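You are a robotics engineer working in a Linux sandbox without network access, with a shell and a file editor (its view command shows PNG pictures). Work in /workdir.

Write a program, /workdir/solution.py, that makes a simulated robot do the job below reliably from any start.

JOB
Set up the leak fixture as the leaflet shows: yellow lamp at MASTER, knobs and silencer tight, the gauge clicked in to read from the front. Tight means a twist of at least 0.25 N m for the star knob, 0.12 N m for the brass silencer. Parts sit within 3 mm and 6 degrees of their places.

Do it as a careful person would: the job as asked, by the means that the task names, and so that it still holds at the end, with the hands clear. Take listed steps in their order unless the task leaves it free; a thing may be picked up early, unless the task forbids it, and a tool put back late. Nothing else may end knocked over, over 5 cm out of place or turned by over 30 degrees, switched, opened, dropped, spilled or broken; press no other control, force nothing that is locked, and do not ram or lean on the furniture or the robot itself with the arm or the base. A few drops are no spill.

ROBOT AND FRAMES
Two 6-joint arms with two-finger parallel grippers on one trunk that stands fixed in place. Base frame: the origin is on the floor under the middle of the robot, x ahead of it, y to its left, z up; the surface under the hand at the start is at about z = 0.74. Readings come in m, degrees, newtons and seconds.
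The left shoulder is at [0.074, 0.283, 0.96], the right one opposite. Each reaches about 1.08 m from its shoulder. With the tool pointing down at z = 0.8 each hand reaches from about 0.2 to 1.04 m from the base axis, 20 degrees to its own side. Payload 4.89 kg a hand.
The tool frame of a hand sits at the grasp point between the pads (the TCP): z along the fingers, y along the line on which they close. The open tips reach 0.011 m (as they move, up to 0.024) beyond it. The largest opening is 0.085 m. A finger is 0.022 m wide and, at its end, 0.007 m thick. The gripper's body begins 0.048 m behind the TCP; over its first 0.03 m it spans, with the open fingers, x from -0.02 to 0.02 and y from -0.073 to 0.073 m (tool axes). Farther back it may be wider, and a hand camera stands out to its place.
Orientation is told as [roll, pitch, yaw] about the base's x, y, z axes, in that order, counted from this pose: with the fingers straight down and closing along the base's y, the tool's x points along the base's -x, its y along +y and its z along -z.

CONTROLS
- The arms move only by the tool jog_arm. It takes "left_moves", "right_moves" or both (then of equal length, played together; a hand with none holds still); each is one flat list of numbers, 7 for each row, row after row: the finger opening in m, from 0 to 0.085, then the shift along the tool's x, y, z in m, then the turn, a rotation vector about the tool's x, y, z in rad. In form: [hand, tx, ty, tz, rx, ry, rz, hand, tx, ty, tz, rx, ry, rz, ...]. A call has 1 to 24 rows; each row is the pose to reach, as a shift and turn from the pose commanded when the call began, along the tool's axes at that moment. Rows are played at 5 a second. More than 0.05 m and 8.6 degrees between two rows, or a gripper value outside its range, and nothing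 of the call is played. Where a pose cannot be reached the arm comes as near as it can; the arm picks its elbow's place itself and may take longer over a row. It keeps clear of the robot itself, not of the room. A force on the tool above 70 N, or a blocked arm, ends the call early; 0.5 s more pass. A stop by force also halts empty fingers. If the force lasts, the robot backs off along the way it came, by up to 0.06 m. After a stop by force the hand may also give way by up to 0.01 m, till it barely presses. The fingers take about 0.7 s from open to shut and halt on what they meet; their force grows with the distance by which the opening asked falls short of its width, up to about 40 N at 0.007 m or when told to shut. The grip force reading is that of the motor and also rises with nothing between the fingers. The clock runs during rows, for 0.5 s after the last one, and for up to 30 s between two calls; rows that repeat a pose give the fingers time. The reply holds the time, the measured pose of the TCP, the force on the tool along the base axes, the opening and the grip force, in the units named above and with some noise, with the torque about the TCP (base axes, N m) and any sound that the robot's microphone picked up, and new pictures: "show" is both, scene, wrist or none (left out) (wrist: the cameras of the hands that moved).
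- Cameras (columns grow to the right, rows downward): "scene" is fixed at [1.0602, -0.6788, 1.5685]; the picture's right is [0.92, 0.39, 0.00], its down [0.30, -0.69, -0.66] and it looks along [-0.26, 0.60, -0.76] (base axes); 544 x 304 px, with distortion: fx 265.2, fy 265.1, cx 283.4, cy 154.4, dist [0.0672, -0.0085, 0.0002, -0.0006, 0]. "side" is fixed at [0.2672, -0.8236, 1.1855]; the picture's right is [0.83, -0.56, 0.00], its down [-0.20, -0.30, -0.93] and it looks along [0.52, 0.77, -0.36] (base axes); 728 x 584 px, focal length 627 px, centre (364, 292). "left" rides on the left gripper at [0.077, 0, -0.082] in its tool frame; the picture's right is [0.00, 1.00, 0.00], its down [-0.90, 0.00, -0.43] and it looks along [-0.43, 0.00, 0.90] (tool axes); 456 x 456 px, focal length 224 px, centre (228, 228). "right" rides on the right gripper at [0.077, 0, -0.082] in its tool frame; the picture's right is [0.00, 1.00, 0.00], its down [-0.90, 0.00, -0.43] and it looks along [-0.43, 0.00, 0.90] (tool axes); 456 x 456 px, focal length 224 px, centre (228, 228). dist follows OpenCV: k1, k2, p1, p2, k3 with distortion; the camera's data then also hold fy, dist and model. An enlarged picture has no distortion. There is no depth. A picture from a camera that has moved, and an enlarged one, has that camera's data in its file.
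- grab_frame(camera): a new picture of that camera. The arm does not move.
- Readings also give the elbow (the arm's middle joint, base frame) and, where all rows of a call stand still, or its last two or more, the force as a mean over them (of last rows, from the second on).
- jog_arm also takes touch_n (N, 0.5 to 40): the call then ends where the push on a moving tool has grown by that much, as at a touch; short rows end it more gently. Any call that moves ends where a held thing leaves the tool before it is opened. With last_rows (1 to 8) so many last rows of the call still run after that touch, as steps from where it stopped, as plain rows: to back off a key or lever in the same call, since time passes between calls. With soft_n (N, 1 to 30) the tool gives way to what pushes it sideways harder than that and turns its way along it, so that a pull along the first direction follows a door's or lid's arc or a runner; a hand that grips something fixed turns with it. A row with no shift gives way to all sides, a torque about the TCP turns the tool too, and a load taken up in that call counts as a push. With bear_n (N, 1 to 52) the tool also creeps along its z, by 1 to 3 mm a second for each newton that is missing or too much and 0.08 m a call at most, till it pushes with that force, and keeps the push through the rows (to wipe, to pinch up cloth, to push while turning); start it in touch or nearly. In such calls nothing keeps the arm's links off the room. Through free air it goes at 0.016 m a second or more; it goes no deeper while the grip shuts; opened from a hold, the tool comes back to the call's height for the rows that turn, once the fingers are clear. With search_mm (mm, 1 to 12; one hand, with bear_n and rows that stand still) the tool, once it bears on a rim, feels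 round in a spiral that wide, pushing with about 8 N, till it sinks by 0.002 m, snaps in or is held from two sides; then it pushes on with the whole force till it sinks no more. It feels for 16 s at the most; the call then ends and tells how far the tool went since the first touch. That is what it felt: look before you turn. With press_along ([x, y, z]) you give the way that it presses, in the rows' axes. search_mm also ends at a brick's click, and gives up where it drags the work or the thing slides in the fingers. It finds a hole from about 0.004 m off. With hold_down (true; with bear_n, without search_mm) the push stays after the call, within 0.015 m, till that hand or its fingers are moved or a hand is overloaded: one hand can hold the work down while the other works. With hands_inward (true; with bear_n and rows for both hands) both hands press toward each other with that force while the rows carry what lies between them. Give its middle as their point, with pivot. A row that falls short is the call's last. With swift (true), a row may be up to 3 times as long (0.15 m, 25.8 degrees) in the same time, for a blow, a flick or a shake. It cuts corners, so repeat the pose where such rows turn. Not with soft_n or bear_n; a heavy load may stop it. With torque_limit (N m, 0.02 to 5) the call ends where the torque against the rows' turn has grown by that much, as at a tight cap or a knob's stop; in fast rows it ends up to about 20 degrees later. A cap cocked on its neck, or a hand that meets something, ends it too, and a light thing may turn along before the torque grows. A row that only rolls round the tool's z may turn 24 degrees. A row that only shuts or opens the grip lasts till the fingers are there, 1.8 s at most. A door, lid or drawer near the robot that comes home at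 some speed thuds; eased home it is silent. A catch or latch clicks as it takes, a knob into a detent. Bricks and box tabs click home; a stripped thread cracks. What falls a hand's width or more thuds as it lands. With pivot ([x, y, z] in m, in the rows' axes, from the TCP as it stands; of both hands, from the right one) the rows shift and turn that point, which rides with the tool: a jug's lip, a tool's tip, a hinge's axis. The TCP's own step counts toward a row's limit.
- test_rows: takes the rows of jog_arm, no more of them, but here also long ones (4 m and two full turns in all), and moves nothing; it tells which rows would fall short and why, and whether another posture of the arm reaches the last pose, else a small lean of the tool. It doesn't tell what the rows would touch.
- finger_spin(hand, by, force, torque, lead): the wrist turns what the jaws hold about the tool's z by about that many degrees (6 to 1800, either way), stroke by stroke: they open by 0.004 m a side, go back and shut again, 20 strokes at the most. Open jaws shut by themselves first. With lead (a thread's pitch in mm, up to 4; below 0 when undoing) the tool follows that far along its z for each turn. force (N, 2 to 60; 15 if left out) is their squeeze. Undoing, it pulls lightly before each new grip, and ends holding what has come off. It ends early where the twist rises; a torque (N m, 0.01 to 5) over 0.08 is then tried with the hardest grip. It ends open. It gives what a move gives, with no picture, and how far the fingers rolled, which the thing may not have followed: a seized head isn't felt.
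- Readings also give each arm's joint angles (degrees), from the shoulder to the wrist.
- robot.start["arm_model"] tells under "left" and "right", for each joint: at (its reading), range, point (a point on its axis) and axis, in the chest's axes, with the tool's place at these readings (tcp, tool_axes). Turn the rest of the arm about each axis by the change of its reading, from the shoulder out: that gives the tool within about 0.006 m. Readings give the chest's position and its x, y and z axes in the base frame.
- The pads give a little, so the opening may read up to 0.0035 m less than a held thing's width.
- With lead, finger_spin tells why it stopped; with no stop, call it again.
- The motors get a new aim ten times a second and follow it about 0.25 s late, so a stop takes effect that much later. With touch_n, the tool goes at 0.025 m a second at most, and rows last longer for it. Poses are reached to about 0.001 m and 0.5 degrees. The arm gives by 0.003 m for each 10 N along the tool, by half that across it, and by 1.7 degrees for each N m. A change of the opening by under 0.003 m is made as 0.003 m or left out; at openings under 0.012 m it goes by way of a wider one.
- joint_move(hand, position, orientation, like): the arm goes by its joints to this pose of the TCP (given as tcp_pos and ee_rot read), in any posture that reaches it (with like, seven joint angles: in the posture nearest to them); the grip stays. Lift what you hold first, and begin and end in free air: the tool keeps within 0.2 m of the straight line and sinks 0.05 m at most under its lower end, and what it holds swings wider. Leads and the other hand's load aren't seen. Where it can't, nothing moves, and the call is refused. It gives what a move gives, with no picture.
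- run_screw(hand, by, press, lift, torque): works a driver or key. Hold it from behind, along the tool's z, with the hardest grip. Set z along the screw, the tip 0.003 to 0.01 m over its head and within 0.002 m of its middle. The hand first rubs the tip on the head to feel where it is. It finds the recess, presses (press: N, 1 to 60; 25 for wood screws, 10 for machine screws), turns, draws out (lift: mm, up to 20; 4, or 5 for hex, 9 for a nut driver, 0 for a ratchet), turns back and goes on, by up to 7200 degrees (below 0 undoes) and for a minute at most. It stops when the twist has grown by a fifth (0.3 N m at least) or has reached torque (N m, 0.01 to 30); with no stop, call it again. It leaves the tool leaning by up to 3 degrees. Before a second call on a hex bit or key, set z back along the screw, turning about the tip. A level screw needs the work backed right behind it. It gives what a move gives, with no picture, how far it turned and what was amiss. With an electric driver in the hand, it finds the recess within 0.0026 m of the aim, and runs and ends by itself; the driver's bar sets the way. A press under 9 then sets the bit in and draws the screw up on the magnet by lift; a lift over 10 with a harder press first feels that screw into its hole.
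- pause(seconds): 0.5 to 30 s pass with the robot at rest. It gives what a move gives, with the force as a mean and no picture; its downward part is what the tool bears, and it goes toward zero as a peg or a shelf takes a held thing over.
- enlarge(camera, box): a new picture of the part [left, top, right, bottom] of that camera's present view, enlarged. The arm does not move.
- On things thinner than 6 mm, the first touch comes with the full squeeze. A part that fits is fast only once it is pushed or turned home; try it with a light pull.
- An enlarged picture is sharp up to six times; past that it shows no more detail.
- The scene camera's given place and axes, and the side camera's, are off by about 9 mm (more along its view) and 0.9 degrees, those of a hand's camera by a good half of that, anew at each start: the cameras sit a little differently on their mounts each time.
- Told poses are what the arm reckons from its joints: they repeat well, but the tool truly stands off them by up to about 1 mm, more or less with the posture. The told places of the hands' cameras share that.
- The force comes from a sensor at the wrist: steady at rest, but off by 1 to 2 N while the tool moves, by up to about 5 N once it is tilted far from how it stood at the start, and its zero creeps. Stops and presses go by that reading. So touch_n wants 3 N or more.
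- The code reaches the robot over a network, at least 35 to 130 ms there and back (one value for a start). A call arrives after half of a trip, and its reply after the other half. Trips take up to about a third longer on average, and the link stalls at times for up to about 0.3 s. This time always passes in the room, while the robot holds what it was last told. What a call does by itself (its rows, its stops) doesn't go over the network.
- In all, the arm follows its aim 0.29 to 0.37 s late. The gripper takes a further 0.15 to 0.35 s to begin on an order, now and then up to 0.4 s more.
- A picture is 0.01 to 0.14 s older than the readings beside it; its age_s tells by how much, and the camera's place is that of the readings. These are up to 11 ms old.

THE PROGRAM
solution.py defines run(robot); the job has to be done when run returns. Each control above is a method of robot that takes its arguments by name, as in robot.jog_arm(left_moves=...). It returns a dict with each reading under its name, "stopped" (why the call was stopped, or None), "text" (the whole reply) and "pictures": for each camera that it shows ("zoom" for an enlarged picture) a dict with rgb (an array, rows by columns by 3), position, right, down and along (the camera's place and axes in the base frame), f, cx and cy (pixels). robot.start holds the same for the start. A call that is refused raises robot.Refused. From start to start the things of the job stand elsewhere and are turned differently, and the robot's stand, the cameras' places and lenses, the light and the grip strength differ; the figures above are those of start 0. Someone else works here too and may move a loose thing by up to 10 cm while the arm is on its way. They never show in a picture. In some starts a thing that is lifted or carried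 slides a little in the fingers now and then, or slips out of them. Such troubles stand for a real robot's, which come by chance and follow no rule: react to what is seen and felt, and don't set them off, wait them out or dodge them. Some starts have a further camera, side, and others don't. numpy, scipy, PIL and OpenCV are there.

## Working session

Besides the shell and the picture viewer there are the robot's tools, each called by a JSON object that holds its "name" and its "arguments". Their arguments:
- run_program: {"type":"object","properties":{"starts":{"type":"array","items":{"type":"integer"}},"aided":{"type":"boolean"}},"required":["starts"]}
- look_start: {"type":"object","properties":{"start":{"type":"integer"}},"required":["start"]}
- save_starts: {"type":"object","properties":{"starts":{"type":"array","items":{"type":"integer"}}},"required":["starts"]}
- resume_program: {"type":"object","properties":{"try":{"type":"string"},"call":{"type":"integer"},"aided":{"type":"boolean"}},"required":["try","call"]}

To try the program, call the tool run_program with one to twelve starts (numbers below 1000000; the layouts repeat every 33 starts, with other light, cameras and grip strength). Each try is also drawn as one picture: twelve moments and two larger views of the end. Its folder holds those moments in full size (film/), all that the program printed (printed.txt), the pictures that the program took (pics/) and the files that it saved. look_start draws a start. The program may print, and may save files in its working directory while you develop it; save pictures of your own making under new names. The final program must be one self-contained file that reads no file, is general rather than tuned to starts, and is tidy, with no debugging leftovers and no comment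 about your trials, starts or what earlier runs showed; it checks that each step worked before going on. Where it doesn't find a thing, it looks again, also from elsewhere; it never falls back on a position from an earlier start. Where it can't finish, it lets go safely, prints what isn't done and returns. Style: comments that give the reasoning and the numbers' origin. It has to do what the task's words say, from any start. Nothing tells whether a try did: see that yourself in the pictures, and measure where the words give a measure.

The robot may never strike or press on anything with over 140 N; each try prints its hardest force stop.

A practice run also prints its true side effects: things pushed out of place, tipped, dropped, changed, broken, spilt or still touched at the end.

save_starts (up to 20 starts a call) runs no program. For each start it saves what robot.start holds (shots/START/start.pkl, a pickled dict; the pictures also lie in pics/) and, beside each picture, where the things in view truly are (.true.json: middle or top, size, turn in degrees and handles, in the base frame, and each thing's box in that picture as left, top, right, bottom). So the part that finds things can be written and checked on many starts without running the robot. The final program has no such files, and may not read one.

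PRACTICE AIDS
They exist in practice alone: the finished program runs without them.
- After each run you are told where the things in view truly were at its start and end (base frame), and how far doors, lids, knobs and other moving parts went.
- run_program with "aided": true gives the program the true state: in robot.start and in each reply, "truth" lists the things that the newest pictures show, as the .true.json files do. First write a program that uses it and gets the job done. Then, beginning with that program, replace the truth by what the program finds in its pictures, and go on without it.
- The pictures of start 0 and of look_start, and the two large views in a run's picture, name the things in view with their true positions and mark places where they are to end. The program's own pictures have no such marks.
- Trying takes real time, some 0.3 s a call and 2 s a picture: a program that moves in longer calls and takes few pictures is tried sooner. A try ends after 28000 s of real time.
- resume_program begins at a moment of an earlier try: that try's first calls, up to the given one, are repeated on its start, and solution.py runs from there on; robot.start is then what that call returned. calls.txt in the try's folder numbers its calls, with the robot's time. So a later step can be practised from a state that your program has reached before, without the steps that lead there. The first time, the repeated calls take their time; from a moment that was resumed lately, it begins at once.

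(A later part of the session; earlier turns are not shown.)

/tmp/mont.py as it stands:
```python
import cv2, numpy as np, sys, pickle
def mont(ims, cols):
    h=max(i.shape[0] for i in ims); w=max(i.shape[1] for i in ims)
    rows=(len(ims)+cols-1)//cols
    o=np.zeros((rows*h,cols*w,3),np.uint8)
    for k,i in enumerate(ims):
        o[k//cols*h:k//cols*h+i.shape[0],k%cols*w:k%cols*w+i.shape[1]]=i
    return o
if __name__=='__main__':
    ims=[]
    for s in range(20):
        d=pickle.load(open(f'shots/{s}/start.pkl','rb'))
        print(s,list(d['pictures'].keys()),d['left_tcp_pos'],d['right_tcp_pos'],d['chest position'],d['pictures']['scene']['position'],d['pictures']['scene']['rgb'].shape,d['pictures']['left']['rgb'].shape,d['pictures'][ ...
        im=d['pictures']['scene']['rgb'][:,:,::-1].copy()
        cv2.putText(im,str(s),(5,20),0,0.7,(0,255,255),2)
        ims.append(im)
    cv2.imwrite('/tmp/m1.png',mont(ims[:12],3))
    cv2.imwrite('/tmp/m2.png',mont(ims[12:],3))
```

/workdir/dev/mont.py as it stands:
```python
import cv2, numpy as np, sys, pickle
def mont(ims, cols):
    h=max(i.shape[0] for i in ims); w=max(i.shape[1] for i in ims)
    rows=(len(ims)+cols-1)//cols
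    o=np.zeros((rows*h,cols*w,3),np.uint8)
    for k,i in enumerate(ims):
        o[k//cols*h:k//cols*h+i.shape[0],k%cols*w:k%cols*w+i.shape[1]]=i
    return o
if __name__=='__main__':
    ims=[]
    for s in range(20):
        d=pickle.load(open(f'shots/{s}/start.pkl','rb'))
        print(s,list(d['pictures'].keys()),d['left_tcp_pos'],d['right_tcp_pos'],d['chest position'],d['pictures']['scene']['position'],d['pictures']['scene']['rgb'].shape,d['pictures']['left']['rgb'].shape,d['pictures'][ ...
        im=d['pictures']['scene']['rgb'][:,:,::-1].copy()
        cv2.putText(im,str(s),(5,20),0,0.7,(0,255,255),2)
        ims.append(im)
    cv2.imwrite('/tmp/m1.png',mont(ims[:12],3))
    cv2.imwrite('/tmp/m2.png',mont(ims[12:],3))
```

```bash
cd /workdir/dev; cat e_plan.py
```

```text
# ---------------------------------------------------------------- choosing grips

GAP = 10 * MM  # how much wider than the part the fingers open
SPINS = np.arange(0, 360, 6)
SPUN = np.stack([turn('z', spin) for spin in SPINS])

Hold = namedtuple('Hold', 'pose width cost')  # the hand's pose in the part's frame
Leg = namedtuple('Leg', 'cost arm grip width stop')


def hold_at(point, tilt, aside, width, cost, frame=np.eye(4)):
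    """The finger tips' edge goes through the point, `aside` from the middle of the pads (all in mm)."""
    pose = frame @ hand_pose(np.array(point) * MM, 0, tilt) @ shift(x=-aside * MM, z=-tip_depth(width * MM))
    return Hold(pose, width * MM, cost)


def holds(name, upright=True):
    """The ways to hold a part; each may also be spun about the part's axis."""
    kind, found = KINDS[name], []
    # A tilted hand reaches farther. Its pads (22 mm wide) are set off towards their low corner, where they
    # cover more of the part. The soft ring goes oval between the pads, so that corner pinches its wall.
    tilts = {'ring': (30, -30, 40, -40), 'bar': (0, 15, -15, 25, -25, -35, -45)}
    places = {'ring': [(0, 27.3), (0, -27.3)], 'bar': [(x, 0) for x in (0, 30, -30, 60, -60)]}
    for tilt in tilts.get(name, (0, 10, -10, 20, -20, 30, -30, -40)):
        aside = np.clip(0.3 * tilt, *((-8, 8) if name == 'ring' else (-6, 6)))
        for x, y in places.get(name, [(0, 0)]):
            z = kind.floor + (11 - abs(aside)) * abs(np.sin(np.radians(tilt)))
            found.append(hold_at((x, y, z), tilt, aside, kind.width, abs(tilt) / 15 + abs(x) / 20))
    if not upright and name not in FLAT:
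        # Gripped half way between its end and its side, a part can be given a quarter turn with the hand
        # staying above the bench: from its head onto its side, and from its side onto its foot.
        found += [hold_at((0, 0, kind.floor + 3.5), tilt, 0, kind.width, 3) for tilt in (37, 45, -45, -53)]
        found += [hold_at((0, 0, kind.height - 8.5), tilt, 0, kind.width, 3) for tilt in (135, 143, -135, -127)]
        found += [hold_at((5 * np.sign(tilt), 0, kind.floor + 5), tilt, 0, kind.width, 3) for tilt in (70, 90, 110, -70, -90, -110)]
        if name == 'silencer':  # end to end, to get it away from a wall
            across = shift(z=kind.height * MM / 2) @ turn('x', 90)
            found += [hold_at((0, 0, -7 + abs(tilt) / 8), tilt, aside, kind.height, 3 + abs(tilt) / 20 + abs(aside) / 8, across)
                      for tilt in (0, 20, -20) for aside in (0, 7, -7)]
    return found


@cache
def hand_points(*openings):
    """Points all over the gripper at these openings. All but the fingers count 3 mm longer, to keep clear."""
    points = []
    for opening in openings:
        for number, block in enumerate(hand_blocks(opening)):
            block = block + [0, 0, 0 if number in (4, 5, 7, 8) else 3 * MM]
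            for a, b in combinations(block, 2):
                points.append(np.linspace(a, b, int(np.linalg.norm(b - a) / 0.009) + 2))
    points = np.concatenate(points)
    size = np.where(points[:, 2:] > -0.03, 0.002, 0.009)
    return points[np.unique(np.rint(points / size) + 1000 * (size > 0.002), axis=0, return_index=True)[1]]


def hand_costs(arm, frame, hold, maps, lift=0.04):
    """For each spin, how awkward the hold is on a part at this frame: infinite where it can't be done."""
    poses = frame @ SPUN @ hold.pose
    stretch, roll = arm.posture(raised(poses, lift))
    costs = hold.cost + np.abs(roll) / 180 + np.maximum(stretch - 0.785, 0) / 0.015
    usable = ((stretch < arm.STRETCH) & (np.abs(roll) < arm.ROLL - 4) & (poses[:, 1, 3] * arm.sign > -0.25)
              & (poses[:, 2, 2] < -0.55) & (np.abs(poses[:, 2, 1]) < 0.2))
    costs[~usable] = np.inf
    points = hand_points(hold.width, hold.width + GAP) @ poses[usable, :3, :3].transpose(0, 2, 1) + poses[usable, None, :3, 3]
    under = cells(points)
    for heights, cost in zip(maps, (np.inf, 4, 1.5, 0.7)):
        costs[usable] += np.where((heights[under] > points[..., 2]).any(1), cost, 0)
    return costs


def sweep(costs, degrees):
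    """The worst cost met in a clockwise turn by so many degrees from each spin."""
    return np.max([np.roll(costs, k) for k in range(degrees // 6 + 1)], 0)


def seat_costs(arm, name, place, hold, maps):
    """As hand_costs, for the part going into its place on the plate."""
    entry = KINDS[name].entry * MM
    if name in THREADS:  # it is turned on by 60 degrees before the hand lets go
        return sweep(hand_costs(arm, raised(arm.plate @ place, entry), hold, maps, 0.02), 60)
    if name == 'ring':  # the inner finger stops on the collar
        return hand_costs(arm, raised(arm.plate @ place, entry), hold, maps, 0.015)
    return hand_costs(arm, arm.plate @ place, hold, maps, entry + 0.008)


def turn_costs(name, final):
    """What it costs to set a part down turned by each spin against the frame of its place."""
    if name == 'bar':
        return np.where(SPINS % 180 == 0, 0, np.inf)
    return np.abs(wrap(SPINS)) / 20 + 3 * (SPINS > 0) if name == 'gauge' and final else np.zeros(len(SPINS))


def plan(bench, part, place, arms):
    """The first leg of the easiest way to the place: straight there (stop is None), or by way of a stop on
    the bench, where the other hand takes over or a fallen part is gripped anew."""
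    maps, spot, upright = bench.heights(part), bench.free_spot(part), lean_of(part.pose) < 30
    stops = [None, spot @ turn('z', 90)]
    if not upright and part.name not in FLAT:
        stops += [lying(spot[:3, 3], yaw, KINDS[part.name]) for yaw in range(0, 360, 90)]
    ways = [(arm, hold) for arm in arms for hold in holds(part.name, upright)]
    tables = [np.array([seat_costs(arm, part.name, place, hold, maps) if frame is None else
                        hand_costs(arm, frame, hold, maps) for arm, hold in ways]) for frame in stops + [part.pose]]
    index = np.arange(len(SPINS))
    legs = [Leg(0, None, None, None, None)]
    for table in tables[1:]:
        options = []
        for stop, there, rest in zip(stops, tables, legs):
            total = (table + turn_costs(part.name, False))[:, :, None] + there[:, None, :]
            total += turn_costs(part.name, stop is None)[index - index[:, None]]
            way, spin, _ = np.unravel_index(total.argmin(), total.shape)
            arm, hold = ways[way]
            options.append(Leg(total.min() + 6 + rest.cost, arm, SPUN[spin] @ hold.pose, hold.width, stop))
        legs.append(min(options, key=lambda leg: leg.cost))
    return legs[-1]


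def detour(arm, start, goal, taken):
    """How far the middle of a way should bulge out (x, y) to keep over bare bench, where a part that slips
    lands soft and flat."""
    bulges = np.array(list(product(np.arange(-5, 6) * 0.04, repeat=2)))
    t = np.linspace(0, 1, 60)[:, None]
    ways = start[:2] + (goal[:2] - start[:2]) * t + 4 * t * (1 - t) * bulges[:, None]
    far = np.linalg.norm(ways - arm.base[:2], axis=-1)
    beyond = (far > max(0.85, far[0, 0], far[0, -1])) | (ways[..., 0] < 0.5) | (abs(ways[..., 1] - 0.2 * arm.sign) > 0.42)
    costs = (1 + 4 * taken[cells(ways)] + 20 * beyond)[:, 1:] * np.linalg.norm(np.diff(ways, axis=1), axis=-1)
    return bulges[costs.sum(1).argmin()]


def route(arm, goal, points, heights, low):
    """Rows that take the hand (and these points, in its frame) up, across and down to the goal, 15 mm clear of
    everything. A low route keeps close over the bench."""
    start = arm.pose
    bulge = detour(arm, start[:3, 3], goal[:3, 3], widened(np.uint8(heights > BENCH + 3 * MM), 0.02)) if low else np.zeros(2)
    level = (min if low else max)(start[2, 3], goal[2, 3])
    first, last = (raised(pose, level - pose[2, 3]) for pose in (start, goal))
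    way = np.linalg.norm(last[:3, 3] - first[:3, 3])
    poses = [first] + arm.line(first, last, 0.03 * (way + MM) / (way + MM + 4 * np.linalg.norm(bulge)))
    poses = [shift(*4 * t * (1 - t) * bulge) @ pose for t, pose in zip(np.linspace(0, 1, len(poses)), poses)]
    swept = [apply(arm.within_reach(pose), points) for pose in poses]
    lacks = np.array([max(0, (heights[cells(there)] + 0.015 - there[:, 2]).max()) for there in swept])
    lacks[[0, -1]] = np.maximum(lacks[[0, -1]], [start[2, 3] - level, goal[2, 3] - level])
    # The arm lags and cuts corners, so each height is kept for a row on either side, and left by 25 mm a row.
    rows_apart = abs(np.arange(len(poses)) - np.arange(len(poses))[:, None])
    lifts = (lacks - 0.025 * np.maximum(rows_apart - 1, 0)).max(1)
    poses = [raised(pose, lift) for pose, lift in zip(poses, lifts)]
    return arm.line(start, poses[0], 0.03) + poses + poses[-1:] + arm.line(poses[-1], goal, 0.03)


def plan_turning(bench, part, place, arms):
    """The arm, hold, first spin and length of the longest stroke with which a seated part can be turned."""
    maps, options = bench.heights(part), []
    for arm in arms:
        for hold in holds(part.name):
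            costs = hand_costs(arm, arm.plate @ place, hold, maps)
            for degrees in range(12, 169, 12):
                worst = sweep(costs, degrees)
                options.append((worst.min() + 900 / degrees, arm, hold, SPINS[worst.argmin()], degrees))
    cost, *best = min(options, key=lambda option: option[0])
    if cost == np.inf:
        raise Trouble('there is no room to turn it')
    return best
```

```bash
cd /workdir/dev; sed -n 1,270p f_job.py
```

```text
# ---------------------------------------------------------------- the job

Load = namedtuple('Load', 'arm part grip width')  # grip: the hand's pose in the part's frame

# Where a hand looks over its half of the bench (x, y to its own side), 0.3 m above it.
OVERLOOKS = [(0.64, 0.12), (0.82, 0.14), (0.90, 0.42)]
# Where it looks at the plate from all round, to learn how its camera sits (x, y, z in mm on the plate, yaw, tilt).
SIGHTINGS = [(-10, 190, 170, -95, 0), (0, 140, 110, -20, 15), (-10, 60, 130, 85, 0), (0, 40, 100, -10, 20)]


class Job:
    def __init__(self, robot):
        self.arms = [Arm(robot, 'left'), Arm(robot, 'right')]
        self.bench = self.load = None

    # ---- getting to know the bench

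    def survey(self):
        views = []
        for arm in self.arms:
            views.append(View(arm.lens, arm))
            arm.grip = WIDE
            arm.move(arm.home, rest=2)
            views.append(arm.picture())
        for arm in self.arms:
            for x, y in OVERLOOKS:
                arm.move(hand_pose((x, y * arm.sign, 1.03), 0), rest=2, step=0.045)
                views.append(arm.picture())
            self.calibrate(arm, views)
            arm.move(raised(arm.pose, 0.05), arm.home, step=0.045)
        for view in views:
            view.layers.clear()  # they were made before the mounts were known
        self.bench = Bench(views, self.arms[0].plate)
        # The easiest come first, since each thing found is ruled out for those that follow.
        for name in ('bar', 'bell', 'bell', 'ring', 'ring', 'knob', 'knob', 'yellow lamp', 'holder',
                     'black lamp', 'nest', 'nest', 'gauge', 'silencer'):
            pose, score = self.bench.search(views, name)
            note('found', name, pose[:3, 3], score)
            if score > LIKELY:
                self.bench.add(name, pose)

    def calibrate(self, arm, views):
        """Finds the plate and the camera's true mount together, and adds the pictures taken to the views."""
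        for lift in (0, 0.04):
            scores, yaws = likeness(views, 'plate', WHOLE_MAP)
            best = np.unravel_index(scores.argmax(), MAP_SIZE)
            guess = shift(*cell_place(*best), PLATE_TOP) @ turn('z', yaws[best])
            for x, y, z, yaw, tilt in SIGHTINGS if scores[best] > 0.2 else []:
                sighting = hand_pose(np.array([x, y * arm.sign, z]) * MM, yaw * arm.sign, tilt)
                arm.move(raised(guess @ sighting, lift), rest=2, step=0.045)
                views.append(arm.picture())
            share = fit_plate_and_mount(arm, [view for view in views if view.arm is arm], guess)
            note('plate', arm.side, arm.plate[:3, 3], yaw_of(arm.plate), untwist(arm.mount) * 1000, scores[best], share)
            if share > SURE:
                return
            arm.move(hand_pose((0.8, 0.05 * arm.sign, 1.08), 0), rest=2)
            views.append(arm.picture())
        raise Trouble('the plate was not found')

    # ---- getting about

    def travel(self, arm, goal, rest=1):
        """Takes one hand to the goal, once the other is out of the way."""
        for other in self.arms:
            if other is not arm and np.linalg.norm(other.pose[:3, 3] - other.home[:3, 3]) > 0.02:
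                self.travel(other, other.home)
        points, part = hand_points(round(max(arm.grip, arm.width), 3), round(arm.width, 3)), None
        if self.load and self.load.arm is arm:
            part = self.load.part
            ends = [disc(KINDS[part.name].width / 2, z) for z in (0, KINDS[part.name].height)]
            points = np.r_[points, apply(inv(self.load.grip), np.concatenate([Thing(part.name, np.eye(4)).points(), *ends]))]
        poses = route(arm, goal, points, self.bench.heights(part)[-1], low=part is not None)
        stopped = arm.play([arm.within_reach(pose) for pose in poses + [goal] * rest])
        if stopped:
            raise Trouble(stopped)

    def look(self, arm, point, yaw, distance=0.115):
        """Brings the open hand to where its camera sees the point from close by."""
        heading = np.degrees(np.arctan2(point[1] - arm.base[1], point[0] - arm.base[0]))
        heights = self.bench.heights()[-1]
        for towards, back, tilt in product((yaw, heading), (0, 0.04, 0.1, 0.2), (0, 10, 20, 30, 40)):
            pose = hand_pose(point, towards, tilt) @ shift(z=-distance - back)
            points = apply(pose, hand_points(WIDE))
            if arm.reaches(pose) and (points[:, 2] > heights[cells(points)] + 0.01).all():
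                break
        arm.grip = WIDE
        self.travel(arm, pose, rest=2)

    def working_arm(self):
        return max(self.arms, key=lambda arm: np.linalg.norm(arm.pose[:3, 3] - arm.home[:3, 3]))

    def nearer_arm(self, point):
        return self.arms[0 if point[1] > 0 else 1]

    # ---- finding a part

    def inspect(self, arm, part, yaw):
        """Measures a standing part from close by, following it if it has been moved. Tells whether it was found."""
        for _ in range(3):
            expected = part.middle()
            self.look(arm, expected, yaw)
            self.bench.refresh(arm.picture())
            if np.linalg.norm(part.middle() - expected) < 0.03:
                break
        view = arm.close_up(part.middle(), part.radius() + 0.018)
        pose, share = standing_pose(view, part)
        note('inspect', part.name, part.pose[:3, 3], pose[:3, 3], yaw_of(pose), lean_of(pose), share)
        if share > CLEAR:
            part.pose = pose
        return share > CLEAR

    def examine(self, name, point):
        """Measures from two sides a part that may lie in any way. Returns it, or None if it isn't there."""
        arm, views, spots, radius = self.nearer_arm(point), [], [], Thing(name, np.eye(4)).radius()
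        for yaw in (50 * arm.sign, -50 * arm.sign):
            self.look(arm, point, yaw, 0.1 + radius)
            spots.append(self.bench.stray(arm.picture(), name, point, 0.06))
            if spots[-1] is None:
                return None
            views.append(arm.close_up(spots[-1], radius + 0.02))
        pose, share = fallen_pose(views, name, spots)
        part, view = Thing(name, pose), views
        note('examine', name, part.middle(), yaw_of(pose), lean_of(pose), share, spots)
        return part if share > SURE else None

    def hunt(self, name, last_seen):
        """Looks for a part round its last place, and then all over the bench."""
        places = [np.array([x, y, BENCH]) for y in (0.15, 0.45, -0.15, -0.45) for x in (0.88, 0.6)]
        self.bench.mistakes.clear()
        for point in places if last_seen is None else [last_seen, *sorted(places, key=lambda place: np.linalg.norm(place - last_seen))]:
            arm, point = self.nearer_arm(point), np.array([*point[:2], BENCH + 0.025])
            self.look(arm, point, 0, 0.22)
            view = arm.picture()
            self.bench.refresh(view)
            for _ in range(3):
                spot = self.bench.stray(view, name, point, 0.25)
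                note('hunt', name, point, spot)
                if spot is None:
                    break
                part = self.examine(name, spot)
                if part:
                    return self.bench.add(name, part.pose)
                self.bench.mistakes.append(spot)
        raise Trouble('it was not found')

    def find(self, name, place, part):
        """The part, freshly measured. With none given, a loose one of this name: of two, that on the side of its place."""
        parts = [thing for thing in self.bench.things if thing.name == name and thing.loose]
        if not parts:
            return self.hunt(name, None)
        if part not in parts:
            part = max(parts, key=lambda part: part.pose[1, 3] * place[1, 3])
        if lean_of(part.pose) < 30:
            leg = plan(self.bench, part, place, self.arms)
            arm, yaw = (leg.arm, yaw_of(part.pose @ leg.grip)) if leg.cost < np.inf else (self.nearer_arm(part.middle()), 0)
            if self.inspect(arm, part, yaw):
                return part
        self.bench.things.remove(part)
        return self.hunt(name, part.middle())

    # ---- handling a part

    def take(self, part, leg):
        arm = leg.arm
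        hover = max(np.ptp(part.points()[:, 2]) + 0.01, 0.03)
        arm.grip = leg.width + GAP
        self.travel(arm, raised(part.pose @ leg.grip, hover), rest=2)
        # A last look, since someone may have moved it while the hand was on its way.
        view = arm.close_up(part.middle(), part.radius() + 0.01)
        pose, share = slid_on_bench(view, part)
        note('hover', part.name, (pose[:3, 3] - part.pose[:3, 3]) * 1000, yaw_of(pose) - yaw_of(part.pose), share)
        if share < 0.3:  # the bare bench gives 0.1 at the most
            raise Trouble('it is not where it was seen')
        part.pose = pose
        grasp = part.pose @ leg.grip
        arm.settle(raised(grasp, hover))
        if arm.touch(grasp) and arm.pose[2, 3] > grasp[2, 3] + 2 * MM:
            raise Trouble('the fingers met something on the way down')
        arm.set_grip(0)
        if not arm.holds(leg.width):
            raise Trouble('the fingers did not close on it')
        self.load = Load(arm, part, leg.grip, leg.width)

    def check_hold(self):
        if not self.load.arm.holds(self.load.width):
            raise Trouble('it slipped out of the fingers')

    def lift(self):
        """Draws the held part straight up out of whatever it stands in; the heaviest, the bar, weighs under 9 N."""
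        arm = self.load.arm
        stuck = arm.touch(raised(arm.pose, 0.022), 12)
        self.check_hold()
        if stuck:
            raise Trouble('it does not come loose')

    def has_slid(self):
        """Looks whether the part has moved in the fingers, and if so notes how it is held now."""
        arm, part, grip, width = self.load
        self.check_hold()
        part.pose = arm.pose @ inv(grip)
        view = arm.close_up(part.middle(), part.radius() + 0.012)
        pose, share = held_pose(view, part)
        note('in hand', part.name, (Thing(part.name, pose).middle() - part.middle()) * 1000, lean_of(pose), share, apparent_shift(view, part, pose) * 1000)
        if share < SURE or apparent_shift(view, part, pose) < 0.7 * MM + part.radius() / 100:
            return False
        self.load = Load(arm, part, inv(pose) @ arm.pose, width)
        return True

    def carry(self, frame, costs, height):
        """Brings the held part to this height over the frame, turned the easiest way. Returns the hand's pose
        that would set it down there."""
        arm, part = self.load[:2]
        options = costs(Hold(self.load.grip, self.load.width, 0), self.bench.heights(part))
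        if options.min() == np.inf:
            raise Trouble('there is no room to set it down')
        frame = frame @ SPUN[options.argmin()]
        for _ in range(3):
            self.travel(arm, raised(frame @ self.load.grip, height + 0.012), rest=2)
            if not self.has_slid():
                break
        goal = frame @ self.load.grip
        if not arm.reaches(goal, -0.004):
            raise Trouble('it has slid too far')
        arm.settle(raised(goal, height + 0.004))
        return goal

    def let_go(self):
        arm, part, grip, width = self.load
        part.pose, self.load = arm.pose @ inv(grip), None
        arm.set_grip(width + GAP)
        arm.move(raised(arm.pose, 0.045), step=0.02)

    def set_down(self, stop):
        """Leaves the held part on the bench."""
        arm, part = self.load[:2]
        goal = self.carry(stop, lambda hold, maps: hand_costs(arm, stop, hold, maps) + turn_costs(part.name, False), 0.004)
        arm.touch(raised(goal, -6 * MM), 3.5, 0.0015)
        self.let_go()

    def seat(self, place):
        """Puts the held part in its place on the plate."""
        arm, part = self.load[:2]
        name, entry = part.name, KINDS[part.name].entry * MM
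        goal = self.carry(arm.plate @ place, lambda hold, maps: seat_costs(arm, name, place, hold, maps) + turn_costs(name, True), entry)
        # The ring is let go at the top of the collar, a thread has yet to be turned in, and the gauge to be clicked in.
        short = THREADS[name].travel if name in THREADS else {'ring': KINDS[name].entry, 'gauge': 3}.get(name, 0)
        depth = raised(goal, short * MM)

        def is_down():
            note('above its depth', (arm.pose[2, 3] - depth[2, 3]) * 1000)
            self.check_hold()
            return arm.pose[2, 3] < depth[2, 3] + 2.5 * MM

        arm.touch(raised(depth, -5 * MM), 4, 0.002)
        if not is_down() and name != 'ring':
            arm.bear(8)
            if not is_down():
                arm.bear(10, search_mm=4)
        if not is_down():
            raise Trouble('it does not go into its place')
        if name in THREADS:
            self.start_thread()
        if name == 'gauge':
            self.click_in()
        self.check_hold()
        self.let_go()
        part.pose, part.loose = arm.plate @ place, False
```

```bash
cd /workdir/dev; sed -n 271,520p f_job.py; cat z_dev.py fast.py drop.py replay.py t25.py odd odd2 ed.py
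```

```text
    def reach_down(self, arm, goal, opening, past=0.0):
        """Lowers the open fingers round a seated part. Returns how far above the goal they stopped."""
        arm.grip = opening
        self.travel(arm, raised(goal, 0.03))
        arm.settle(raised(goal, 0.03))
        arm.touch(raised(goal, -past), 5, 0.003)
        return arm.pose[2, 3] - goal[2, 3]

    def press_ring(self, arm, ring, place):
        """Pushes the ring flat onto its seat with both finger tips, which clear the collar by 2 mm."""
        seat = arm.plate @ place
        maps = self.bench.heights(*[thing for thing in self.bench.things if not thing.loose])
        ways = [hold_at((0, 0, 5.5), tilt, 9 * np.sign(tilt), 51.5, tilt / 15) for tilt in (0, 10, 20, 30)]
        costs = np.array([hand_costs(arm, seat, way, maps) for way in ways])
        way, spin = np.unravel_index(costs.argmin(), costs.shape)
        goal = seat @ SPUN[spin] @ ways[way].pose
        if self.reach_down(arm, goal, ways[way].width, 4 * MM) > 1.5 * MM:
            arm.bear(10)
        note('pressed', (arm.pose[2, 3] - goal[2, 3]) * 1000)
        if arm.pose[2, 3] > goal[2, 3] + 3 * MM:
            raise Trouble('it does not go down onto its seat')
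        arm.move(raised(arm.pose, 0.03), step=0.02)

    def is_fast(self):
        """Tries the held part with a light pull."""
        arm = self.load.arm
        start = arm.pose
        fast = arm.touch(raised(start, 6 * MM), 5, 0.001)
        note('pull', fast, (arm.pose[2, 3] - start[2, 3]) * 1000)
        self.check_hold()
        if fast:
            arm.move(start, rest=2)
        return fast

    def start_thread(self):
        arm, part, grip, _ = self.load
        pose = arm.pose @ inv(grip)
        arm.play([raised(pose, -0.01 * MM * degrees) @ turn('z', -degrees) @ grip for degrees in range(6, 61, 6)],
                 torque_limit=1.5 * THREADS[part.name].tight)
        if not self.is_fast():
            raise Trouble('the thread did not take')

    def click_in(self):
        """The coupler snaps at 20 to 24 N; at 28 N the gauge begins to slide in the fingers."""
        arm = self.load.arm
        for force in (24, 28):
            if 'snap' in arm.bear(force, rows=6):
                return
        if not self.is_fast():
            raise Trouble('it did not click in')

    def tighten(self, part, place):
        """Turns a started thread home, stroke by stroke, and then on till it is tight."""
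        pitch, travel, tight = THREADS[part.name]
        arm, hold, first, span = plan_turning(self.bench, part, place, self.arms)
        seat, to_go = arm.plate @ place, travel / pitch * 360 - 60
        note('turning', arm.side, 180 - lean_of(hold.pose), first, span)

        def stroke(degrees):
            return raised(seat, max(to_go - degrees, 0) / 360 * pitch * MM) @ turn('z', first - degrees) @ hold.pose

        def turned_by():
            return wrap(first - yaw_of(inv(seat) @ arm.pose @ inv(hold.pose)) - span / 2) + span / 2

        def torque():
            return (arm.moment + np.cross(arm.pose[:3, 3] - seat[:3, 3], arm.force))[2]

        def gets_tight():
            """Turns on in small steps with the hardest grip. The reading jitters by up to 0.15 N m,
            so six steps have to show a third more twist than is asked."""
            zero, twists, high = torque(), [], 0
            arm.set_grip(0)
            while high < 6 and turned_by() < span - 3 and len(twists) < 40:
                arm.play([seat @ turn('z', -3) @ inv(seat) @ arm.pose] * 3)
                twists.append(torque() - zero)
                note('creep', turned_by(), twists[-1])
                high += twists[-1] > 1.33 * tight
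                if len(twists) > 5 and max(twists[-6:]) < tight / 2:
                    break  # it still turns freely
            arm.set_grip(hold.width + GAP)
            return high == 6

        if self.reach_down(arm, stroke(0), hold.width + GAP) > 3 * MM:
            raise Trouble('the fingers met something on the way down')
        while to_go > -1800:
            # Fast strokes take a light grip, which slips before the thread can come to harm.
            swift = to_go - span > 100
            arm.set_grip(hold.width - 5 * MM if to_go > 0 else 0)
            if not arm.holds(hold.width):
                raise Trouble('the fingers did not close on it')
            steps = np.linspace(0, span, int(span / (20 if swift else 8)) + 2)[1:]
            stopped = arm.play([stroke(degrees) for degrees in steps], torque_limit=tight / 2 + 0.09, swift=swift)
            note('stroke', to_go, turned_by(), torque(), stopped)
            arm.set_grip(hold.width + GAP)
            if stopped and turned_by() < span - 24 and gets_tight():
                arm.move(raised(arm.pose, 0.045), step=0.02)
                return
            done = turned_by()
            to_go -= max(done, 20)
            arm.play([stroke(degrees) for degrees in np.linspace(done, 0, int(abs(done) / 20) + 2)[1:]] + [stroke(0)], swift=True)
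        raise Trouble('it does not get tight')

    def swivel(self, part, place, degrees):
        """Turns the gauge in its coupler, as far as one stroke allows."""
        arm, hold, first, span = plan_turning(self.bench, part, place, self.arms)
        degrees = np.clip(degrees, -span, span)
        poses = [arm.plate @ place @ turn('z', first - span / 2 + degrees * part_way) @ hold.pose
                 for part_way in np.linspace(-0.5, 0.5, int(abs(degrees) / 7) + 2)]
        if self.reach_down(arm, poses[0], hold.width + GAP) > 3 * MM:
            raise Trouble('the fingers met something on the way down')
        arm.set_grip(0)
        arm.play(poses + poses[-1:] * 2)
        arm.set_grip(hold.width + GAP)
        arm.move(raised(arm.pose, 0.045), step=0.02)

    def check(self, part, place):
        """Looks whether the part sits in its place. Returns by how many degrees a gauge is turned wrong."""
        arm, kind = self.working_arm(), KINDS[part.name]
        seat = part.pose = arm.plate @ place
        self.look(arm, part.middle(), yaw_of(arm.pose), 0.09)
        view = arm.close_up(part.middle(), part.radius() + 0.012)
        pose, share = best_fit(view, part.name, spun(seat, kind), (2, 2, 2, 3, 3, 10 * bool(kind.corners)), 0.005)
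        if kind.corners == 6:
            part.pose = seat @ turn('z', yaw_of(inv(seat) @ pose))
        note('check', part.name, untwist(inv(seat) @ pose)[:3] * 1000, np.degrees(untwist(inv(seat) @ pose)[3:]), share,
             yaw_of(inv(seat) @ with_dial(view, pose)) if part.name == 'gauge' else 0, apparent_shift(view, part, pose) * 1000)
        if share > SURE and apparent_shift(view, part, pose) < 2.5 * MM:
            return yaw_of(inv(seat) @ with_dial(view, pose)) if part.name == 'gauge' else 0
        # One picture can mislead, so a doubt is settled from two sides.
        self.bench.things.remove(part)
        found = self.examine(part.name, part.middle())
        self.bench.things.append(part)
        if found is None or not found.is_over(seat, 3 * MM, 6):
            raise Trouble('it does not sit in its place')
        return yaw_of(inv(seat) @ found.pose) if part.name == 'gauge' else 0

    # ---- the steps

    def bring(self, part, place):
        """Takes the part to its place, or one leg of the way there."""
        seat, entry = self.arms[0].plate @ place, KINDS[part.name].entry * MM
        leg = plan(self.bench, part, place, self.arms)
        # A part that has slipped may have fallen into its place by itself.
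        begun = part.is_over(seat, entry + 3 * MM, 20)
        if part.name == 'ring' and begun or part.name not in (*THREADS, 'gauge') and part.is_over(seat, 2 * MM, 4):
            part.pose, part.loose = seat, False
            return
        if leg.cost == np.inf:
            raise Trouble('there is no room to grip it')
        note('leg', leg.cost, leg.arm.side, yaw_of(part.pose @ leg.grip), 180 - lean_of(part.pose @ leg.grip), leg.stop is not None)
        self.take(part, leg)
        if begun and part.name in (*THREADS, 'gauge') and self.is_fast():
            self.let_go()
            part.loose = False
            return
        self.lift()
        if leg.stop is None:
            self.seat(place)
        else:
            self.set_down(leg.stop)

    def secure(self, part, place):
        """Presses or screws a part home that is in its place, and checks it."""
        if part.name == 'ring':
            self.press_ring(self.working_arm(), part, place)
        if part.name in THREADS:
            self.tighten(part, place)
        for _ in range(5):
            askew = self.check(part, place)
            if abs(askew) < 2.5:
                return
            self.swivel(part, place, -askew)
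        raise Trouble('it does not face the front')

    def make_safe(self):
        """After a trouble: lays down what is still held, and lifts the hands clear."""
        if self.load:
            arm, part, grip, width = self.load
            stuck = arm.touch(raised(arm.pose, KINDS[part.name].entry * MM + 0.012), 10, 0.002)
            part.pose = arm.pose @ inv(grip)
            if not arm.holds(width):
                part.pose, self.load = shift(*part.middle()[:2], BENCH) @ turn('z', yaw_of(part.pose)), None
            elif stuck:
                self.let_go()
            else:
                spot = self.bench.free_spot(part)[:3, 3] - [*part.middle()[:2], part.points()[:, 2].min()]
                self.travel(arm, shift(*spot + 0.04 * UP) @ arm.pose)
                arm.touch(raised(arm.pose, -0.05), 3.5, 0.002)
                self.let_go()
        for arm in self.arms:
            if arm.pose[2, 3] < 0.95:
                arm.set_grip(max(arm.grip, arm.width + GAP))
                arm.move(raised(arm.pose, 0.045), step=0.02)

    def fit(self, name, place):
        """One step of the leaflet. After any trouble the part is looked for anew."""
        part = None
        for attempt in range(10):
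            try:
                if attempt:
                    self.make_safe()
                for _ in range(5):
                    part = self.find(name, place, part)
                    self.bring(part, place)
                    if not part.loose:
                        return self.secure(part, place)
            except Trouble as trouble:
                print(f'{name}: {trouble}')
                if part:
                    part.loose = True
        raise Trouble(f'the {name} could not be fitted')

    def withdraw(self):
        for _ in range(3):
            try:
                if self.load or any(arm.pose[2, 3] < 0.83 for arm in self.arms):
                    self.make_safe()
                for arm in self.arms if self.bench else []:
                    self.travel(arm, arm.home)
                return
            except Trouble as trouble:
                print(f'On the way back: {trouble}')


def run(robot):
    job, to_do = Job(robot), list(STEPS)
    try:
        job.survey()
        while to_do:
            name, y, z = to_do[0]
            note('=====', name, y)
            job.fit(name, shift(0, y * MM, z * MM) @ turn('z', 90 if name == 'bar' else 0))
            to_do.pop(0)
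        print('The fixture is set up.')
    except Trouble as trouble:
        print(f'Stopped: {trouble}. Not done:', ', '.join(name for name, _, _ in to_do))
    job.withdraw()


import pickle, sys
CLOCK = [0]; TRUTH = [None]; CALLS = [0]
NAMES = {'nest': 'nylon nest', 'ring': 'seal ring', 'yellow lamp': 'master marker lamp', 'black lamp': 'marker lamp', 'bell': 'test bell',
         'bar': 'clamp bar', 'knob': 'star knob', 'gauge': 'pressure gauge', 'silencer': 'brass silencer'}
def log(arm):
    r = arm.reply
    CLOCK[0] = r['t']
    if r.get('stopped') or r.get('heard'):
        print(f"   [{r['t']}] {arm.side} p={np.round(arm.pose[:3,3]*1000,1)} w={arm.width*1000:.1f} gf={r[arm.side+'_grip_force']} F={arm.force} M={arm.moment} stop={(r['stopped'] or '')[:90]} heard={r.get('heard')}")
def note(*a):
    if a[0] in ('fingers',) or a[0] == 'holds' and abs(a[1] - a[2]) < 2.2: return
    def f(x):
        if isinstance(x, np.ndarray): return np.array2string(x, precision=4 if a[0] in ('found', 'inspect', 'plate', 'moved', 'hunt') and abs(x).max() < 1.3 else 1, suppress_small=True)
        if isinstance(x, (float, np.floating)): return f'{x:.2f}'
        return str(x)[:60]
    extra = ''
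    if a[0] in ('inspect', 'hover', 'in hand', 'check') and TRUTH[0]:
        part = sys._getframe(1).f_locals['part']; m = part.middle()
        L = sys._getframe(1).f_locals; v = L.get('view')
        c = [t for t in TRUTH[0] if t['name'] == NAMES[part.name]]
        if c:
            t = min(c, key=lambda t: np.linalg.norm(t['centre'] - m))
            extra = f"| truth-believed {np.round((t['centre'] - m) * 1000, 1)} yaw {t['yaw']} tilt {t['tilt']}"
            if v is not None:
                d = {k: x for k, x in vars(v).items() if k not in ('arm', 'layers')}; d['rgb'] = np.uint8(d['rgb'])
                pickle.dump(dict(what=a[0], name=part.name, view=d, side=v.arm.side, pose=part.pose, truth=t, t=CLOCK[0]), open('fit%04d.pkl' % CALLS[0], 'wb'))
    if a[0] == 'examine':
        L = sys._getframe(1).f_locals; m = L['part'].middle()
        c = [t for t in TRUTH[0] or [] if t['name'] == NAMES[a[1]]]
        t = min(c, key=lambda t: np.linalg.norm(t['centre'] - m)) if c else None
        if t: extra = f"| truth-believed {np.round((t['centre'] - m) * 1000, 1)} yaw {t['yaw']} tilt {t['tilt']}"
        ds = [{k: (np.uint8(x) if k == 'rgb' else x) for k, x in vars(v).items() if k not in ('arm', 'layers')} for v in L['views']]
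        pickle.dump(dict(name=a[1], views=ds, side=L['arm'].side, mount=L['arm'].mount, spots=L['spots'], pose=L['pose'], truth=t), open('exam%04d.pkl' % CALLS[0], 'wb'))
    print(f'[{CLOCK[0]}]', *map(f, a), extra)
class Counted:
    def __init__(s, robot): s.r = robot; s.start = robot.start; s.Refused = robot.Refused
    def __getattr__(s, n):
        def call(**k):
            CALLS[0] += 1
            r = getattr(s.r, n)(**k)
            if n in ('enlarge', 'grab_frame'): TRUTH[0] = r.get('truth')
            return r
        return call
_run, _fit = run, Job.fit
def fit(self, name, place):
    if not hasattr(self, 'n'): self.n = 0
    pickle.dump(dict(n=self.n, calls=CALLS[0], arms=[(a.mount, a.plate, a.grip) for a in self.arms], things=[(t.name, t.pose, t.loose) for t in self.bench.things],
                     bench={k: v for k, v in vars(self.bench).items() if k != 'things'}), open(f'state{self.n}.pkl', 'wb'))
    print('STATE', self.n, 'call', CALLS[0]); self.n += 1
    return _fit(self, name, place)
Job.fit = fit
RESUME = None
def restore(self):
    S = pickle.load(open('/workdir/runs/%s/state%d.pkl' % RESUME, 'rb'))
    self.n, CALLS[0] = S['n'], S['calls']
    for a, x in zip(self.arms, S['arms']): a.mount, a.plate, a.grip = x
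    self.bench = Bench.__new__(Bench); vars(self.bench).update(S['bench']); self.bench.things = []
    for n, p, l in S['things']: self.bench.things.append(Thing(n, p)); self.bench.things[-1].loose = l
def run(robot):
    if RESUME: Job.survey = restore; del STEPS[:RESUME[1]]
    _run(Counted(robot))
Job.tighten = lambda *a: None
_check = Job.check
Job.check = lambda self, part, place: 0 if part.name in THREADS else _check(self, part, place)
import random
DROP = dict(p=0.8, lo=0.45, names=None)
_play = Arm.play; _travel = Job.travel; DONE = set(); PENDING = [None]
def travel(self, arm, goal, rest=1):
    key = self.n
    if self.load and self.load.arm is arm and key not in DONE and goal[0, 3] > 0.75:
        DONE.add(key)
        rnd = random.Random(f'{key} {self.arms[0].plate[1, 3]:.3f} {SEED}')
        if rnd.random() < DROP['p'] and (DROP['names'] is None or self.load.part.name in DROP['names']):
            PENDING[0] = (arm, rnd.uniform(DROP['lo'], 1), self.load.width)
    return _travel(self, arm, goal, rest)
def play(self, poses, **options):
    if PENDING[0] and PENDING[0][0] is self:
        _, u, width = PENDING[0]; PENDING[0] = None
        k = max(int(u * (len(poses) - 4)) - 2, 0); head = poses[:max(k - 8, 0)]
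        if head and (stopped := _play(self, head)): return stopped
        origin = head[-1] if head else self.pose
        tail = list(enumerate(poses))[len(head):k + 4]
        rows = [float(v) for i, pose in tail for v in (self.grip if i < k else min(width + 0.012, WIDE), *untwist(inv(origin) @ pose))]
        self.read(self.robot.jog_arm(**{self.side + '_moves': rows}))
        self.set_grip(0)
        print('DROPPED at', np.round(self.pose[:3, 3], 3), round(u, 2))
        return 'dropped on purpose'
    return _play(self, poses, **options)
Arm.play, Job.travel = play, travel
SEED = 1
"""pairs the close-ups of a run with its log lines"""
from off import *
import off,re
np.set_printoptions(suppress=True,linewidth=200,precision=1)
def records(run):
    D=f'/workdir/runs/{run}'
    S=pickle.load(open(sorted(glob.glob(D+'/state*.pkl'))[0],'rb'))
    A={}
    for side,(m,p,g) in zip(('left','right'),S['arms']): A[side]=FakeArm(side); A[side].mount,A[side].plate=m,p
    out=[]
    for f in sorted(glob.glob(D+'/fit*.pkl')):
        r=pickle.load(open(f,'rb')); v=View.__new__(View); vars(v).update(r['view']); v.rgb=np.float32(v.rgb); v.arm=A[r['side']]; v.layers={}; v.id=run[-3:]+'/'+os.path.basename(f)[3:-4]
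        r['v']=v; out.append(types.SimpleNamespace(**r))
    return out
def state(run,n):
    S=pickle.load(open(f'/workdir/runs/{run}/state{n}.pkl','rb')); arms=[]
    for side,(m,p,g) in zip(('left','right'),S['arms']):
        a=Arm.__new__(Arm); a.side=side; a.sign=1 if side=='left' else -1; a.base=np.array([.06,.42*a.sign,.96]); a.mount,a.plate,a.grip=m,p,g; arms.append(a)
    b=Bench.__new__(Bench); vars(b).update(S['bench']); b.things=[]
    for n,p,l in S['things']: b.things.append(Thing(n,p)); b.things[-1].loose=l
    return b,arms
def mapimg(h,sc=2):
    return cv2.resize(cv2.applyColorMap(np.uint8(np.clip((h-BENCH)*2500,0,255)),cv2.COLORMAP_TURBO)[::-1,::-1],None,fx=sc,fy=sc,interpolation=cv2.INTER_NEAREST)
def exams(pattern):
    out=[]
    for f in sorted(glob.glob(f'/workdir/runs/{pattern}/exam*.pkl')):
        r=pickle.load(open(f,'rb')); a=FakeArm(r['side']); a.mount=r['mount']; vs=[]
        for d in r['views']:
            v=View.__new__(View); vars(v).update(d); v.rgb=np.float32(v.rgb); v.arm=a; v.layers={}; v.id=f.split('/')[-2][-7:].replace('start','s')+'/'+os.path.basename(f)[4:-4]; vs.append(v)
        r['views']=vs; r['id']=vs[0].id; out.append(types.SimpleNamespace(**r))
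    return out
def sheet(ims,cols,size,out='/tmp/a.png'): cv2.imwrite(out,mont([cv2.resize(i,(size,size),interpolation=cv2.INTER_AREA) for i in ims],cols))
from replay import *
import time, multiprocessing as mp
R=[]; seen=set()
for r in exams('0*'):
    t=r.truth
    if not t: continue
    key=(r.name,tuple(t['centre']),t['tilt'],tuple(np.round(r.spots[0][:2]/0.03)))
    if key not in seen: R.append(r); seen.add(key)
def job(i):
    r=R[i]; t0=time.process_time(); pose,share=fallen_pose(r.views,r.name,r.spots); return pose,share,time.process_time()-t0
with mp.Pool(os.cpu_count()) as p: out=p.map(job,range(len(R)))
ims=[]
for r,(pose,share,dt) in zip(R,out):
    t=r.truth; e=(np.array(t['centre'])-Thing(r.name,pose).middle())*1000; false=np.linalg.norm(np.array(t['centre'])[:2]-r.spots[0][:2])>0.05
    bad=not false and (abs(e).max()>2.5 or abs(lean_of(pose)-t['tilt'])>8 or share<0.65)
    print(r.id,r.name,'FALSE' if false else '',f'share {share:.2f} lean {lean_of(pose):.0f} true {t["tilt"]}',e,f'{dt:.0f}s','<<<' if bad else '')
    if bad or false and share>0.5: ims+=[draw(v,[(pose,SHAPES[r.name])],f"{r.name} {lean_of(pose):.0f} true {t['tilt']} {share:.2f}") for v in r.views]
if ims: sheet(ims[:24],6,300)
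#!/bin/bash
# the unusual lines of runs
for r in "$@"; do echo "#### $r"; python3 - $r <<'P'
import sys,re
for l in open(sys.argv[1]+'/printed.txt'):
    l=l.rstrip(); w=l.split()
    show=False
    if not l.startswith(('[','   [','STATE')): show=True
    if re.search(r'\] (moved|hunt|holds|plate|turning|creep|pull False)',l): show=True
    if 'heard=' in l and 'heard=None' not in l and 'heard=snap' not in l: show=True
    if l.startswith('   [') and not re.search('changed by as much|stop= heard|torque grew',l): show=True
    m=re.search(r'\] in hand .*\] ([\d.]+) ([\d.]+) ([\d.]+) ',l)
    if m and (float(m[2])<.45 or float(m[3])>1.5) and ' ring ' not in l: show=True
    m=re.search(r'truth-believed \[(.*)\] yaw \S+ tilt (\d+)',l)
    if m and ' inspect ' not in l and (max(abs(float(x)) for x in m[1].split())>2.6 or int(m[2])>2) and ' ring ' not in l: show=True
    if m and ' inspect ' in l and (max(abs(float(x)) for x in m[1].split())>12 or int(m[2])>2): show=True
    m=re.search(r'\] (inspect|hover) .* ([\d.]+) (\||$)',l)
    if m and float(m[2])<.65: show=True
    m=re.search(r'\] check .*\] ([\d.]+) (\S+) ([\d.]+)',l)
    if m and (float(m[1])<.6 or float(m[3])>2): show=True
    m=re.search(r'\] pressed (\S+)',l)
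    if m and abs(float(m[1]))>1.5: show=True
    if re.search(r'\] leg .* True',l): show=True
    if show: print(l[:200])
P
done
#!/bin/bash
for r in "$@"; do echo "#### $r"; grep "DROPPED\|examine\|^[a-zA-Z ]*:\|leg .* True\|=====\|fixture" $r/printed.txt | grep -v "on purpose" | sed 's/\[array.*|/|/; s/\[0\.[0-9 .-]*\] //; s/truth-believed//' | cut -c1-130; done
def sub(f,a,b):
    s=open(f).read(); assert s.count(a)==1,(f,s.count(a),a); open(f,'w').write(s.replace(a,b))
def between(f,a,b,new):
    s=open(f).read(); i=s.index(a); j=s.index(b,i) if b else len(s); open(f,'w').write(s[:i]+new+s[j:])
```

```bash
cd /workdir/dev; cat off.py; ls ../runs | tail -30; nproc; cat t24.py
```

```text
"""offline helpers"""
import json,glob,os,sys,pickle,types
for f in ('a_core','b_see','c_shapes','d_find','e_plan'): exec(open('/workdir/dev/'+f+'.py').read())
from mont import mont
note=print
class FakeArm:
    def __init__(s,side,mount=None): s.side=side; s.mount=np.eye(4) if mount is None else twist(mount); s.width=0.085
def load(f,arm,width=0.085):
    d=json.load(open(f[:-4]+'.json')); d={k:(np.array(v) if isinstance(v,list) else v) for k,v in d.items()}
    d['rgb']=cv2.imread(f)[:,:,::-1].copy()
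    arm.width=width; arm.pose=np.eye(4); v=View(d,arm); v.hand=v.told@inv(CAMERA); v.id=os.path.basename(f)[:-4]
    return v
def loadrun(D,arms):
    V={};arm=None
    for f in sorted(glob.glob(D+'/pics/*.png')):
        b=os.path.basename(f)
        if b.startswith('000') or 'scene' in b or 'side' in b: continue
        if 'left' in b: arm='left'
        if 'right' in b: arm='right'
        V[int(b[:3])]=load(f,arms[arm])
    return V
def draw(v,items,text='',scale=1):
    im=np.uint8(v.rgb[:,:,::-1]).copy()
    e=cv2.Canny(v.unhidden()*255,50,100)>0; im[e]=(255,255,0)
    im=cv2.resize(im,None,fx=scale,fy=scale,interpolation=cv2.INTER_CUBIC)
    for pose,shape in items:
        for ch,P,N in outline(v,pose,shape):
            for a in v.project(apply(pose,P))*scale-.5: cv2.circle(im,tuple(np.round(a*8).astype(int)),7,(255,0,255),-1,cv2.LINE_AA,3)
    cv2.putText(im,getattr(v,'id','')+' '+text,(3,14),0,.45,(0,255,255))
    return im

def loadall(D,arms):
    V={'left':[],'right':[]}
    for f in sorted(glob.glob(D+'/pics/*.png')):
        for s in V:
            if s in os.path.basename(f): V[s].append(load(f,arms[s]))
    return V
def truth(k):
    T={}
    for f in glob.glob(f'/workdir/shots/{k%33}/pics/*.true.json'):
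        for t in json.load(open(f))['things']: T[(t['name'],tuple(t['centre']))]=t
    return list(T.values())
006_start0
007_start0
008_start0
009_start0
010_start0
011_start0
012_start0
013_start15
013_start3
013_start5
013_start9
014_start1
014_start3
015_start3
016_start1
016_start3
017_start0
017_start2
017_start3
017_start4
018_start0
019_start0
020_start15
020_start5
020_start6
020_start7
021_start10
021_start11
021_start8
021_start9
2
from replay import *
ims=[]; seen=set()
for r in exams('021*'):
    t=r.truth
    if not t: continue
    key=(r.name,t['tilt']//20)
    err=np.linalg.norm(Thing(r.name,r.pose).middle()-t['centre']); dl=abs(lean_of(r.pose)-t['tilt'])
    if key in seen or err>0.02 or t['tilt']<40 or r.name=='silencer': continue
    seen.add(key)
    for v in r.views: ims.append(draw(v,[(r.pose,SHAPES[r.name])],f"{r.name} {lean_of(r.pose):.0f} true {t['tilt']}"))
print(len(ims)); sheet(ims[:24],6,300)
```

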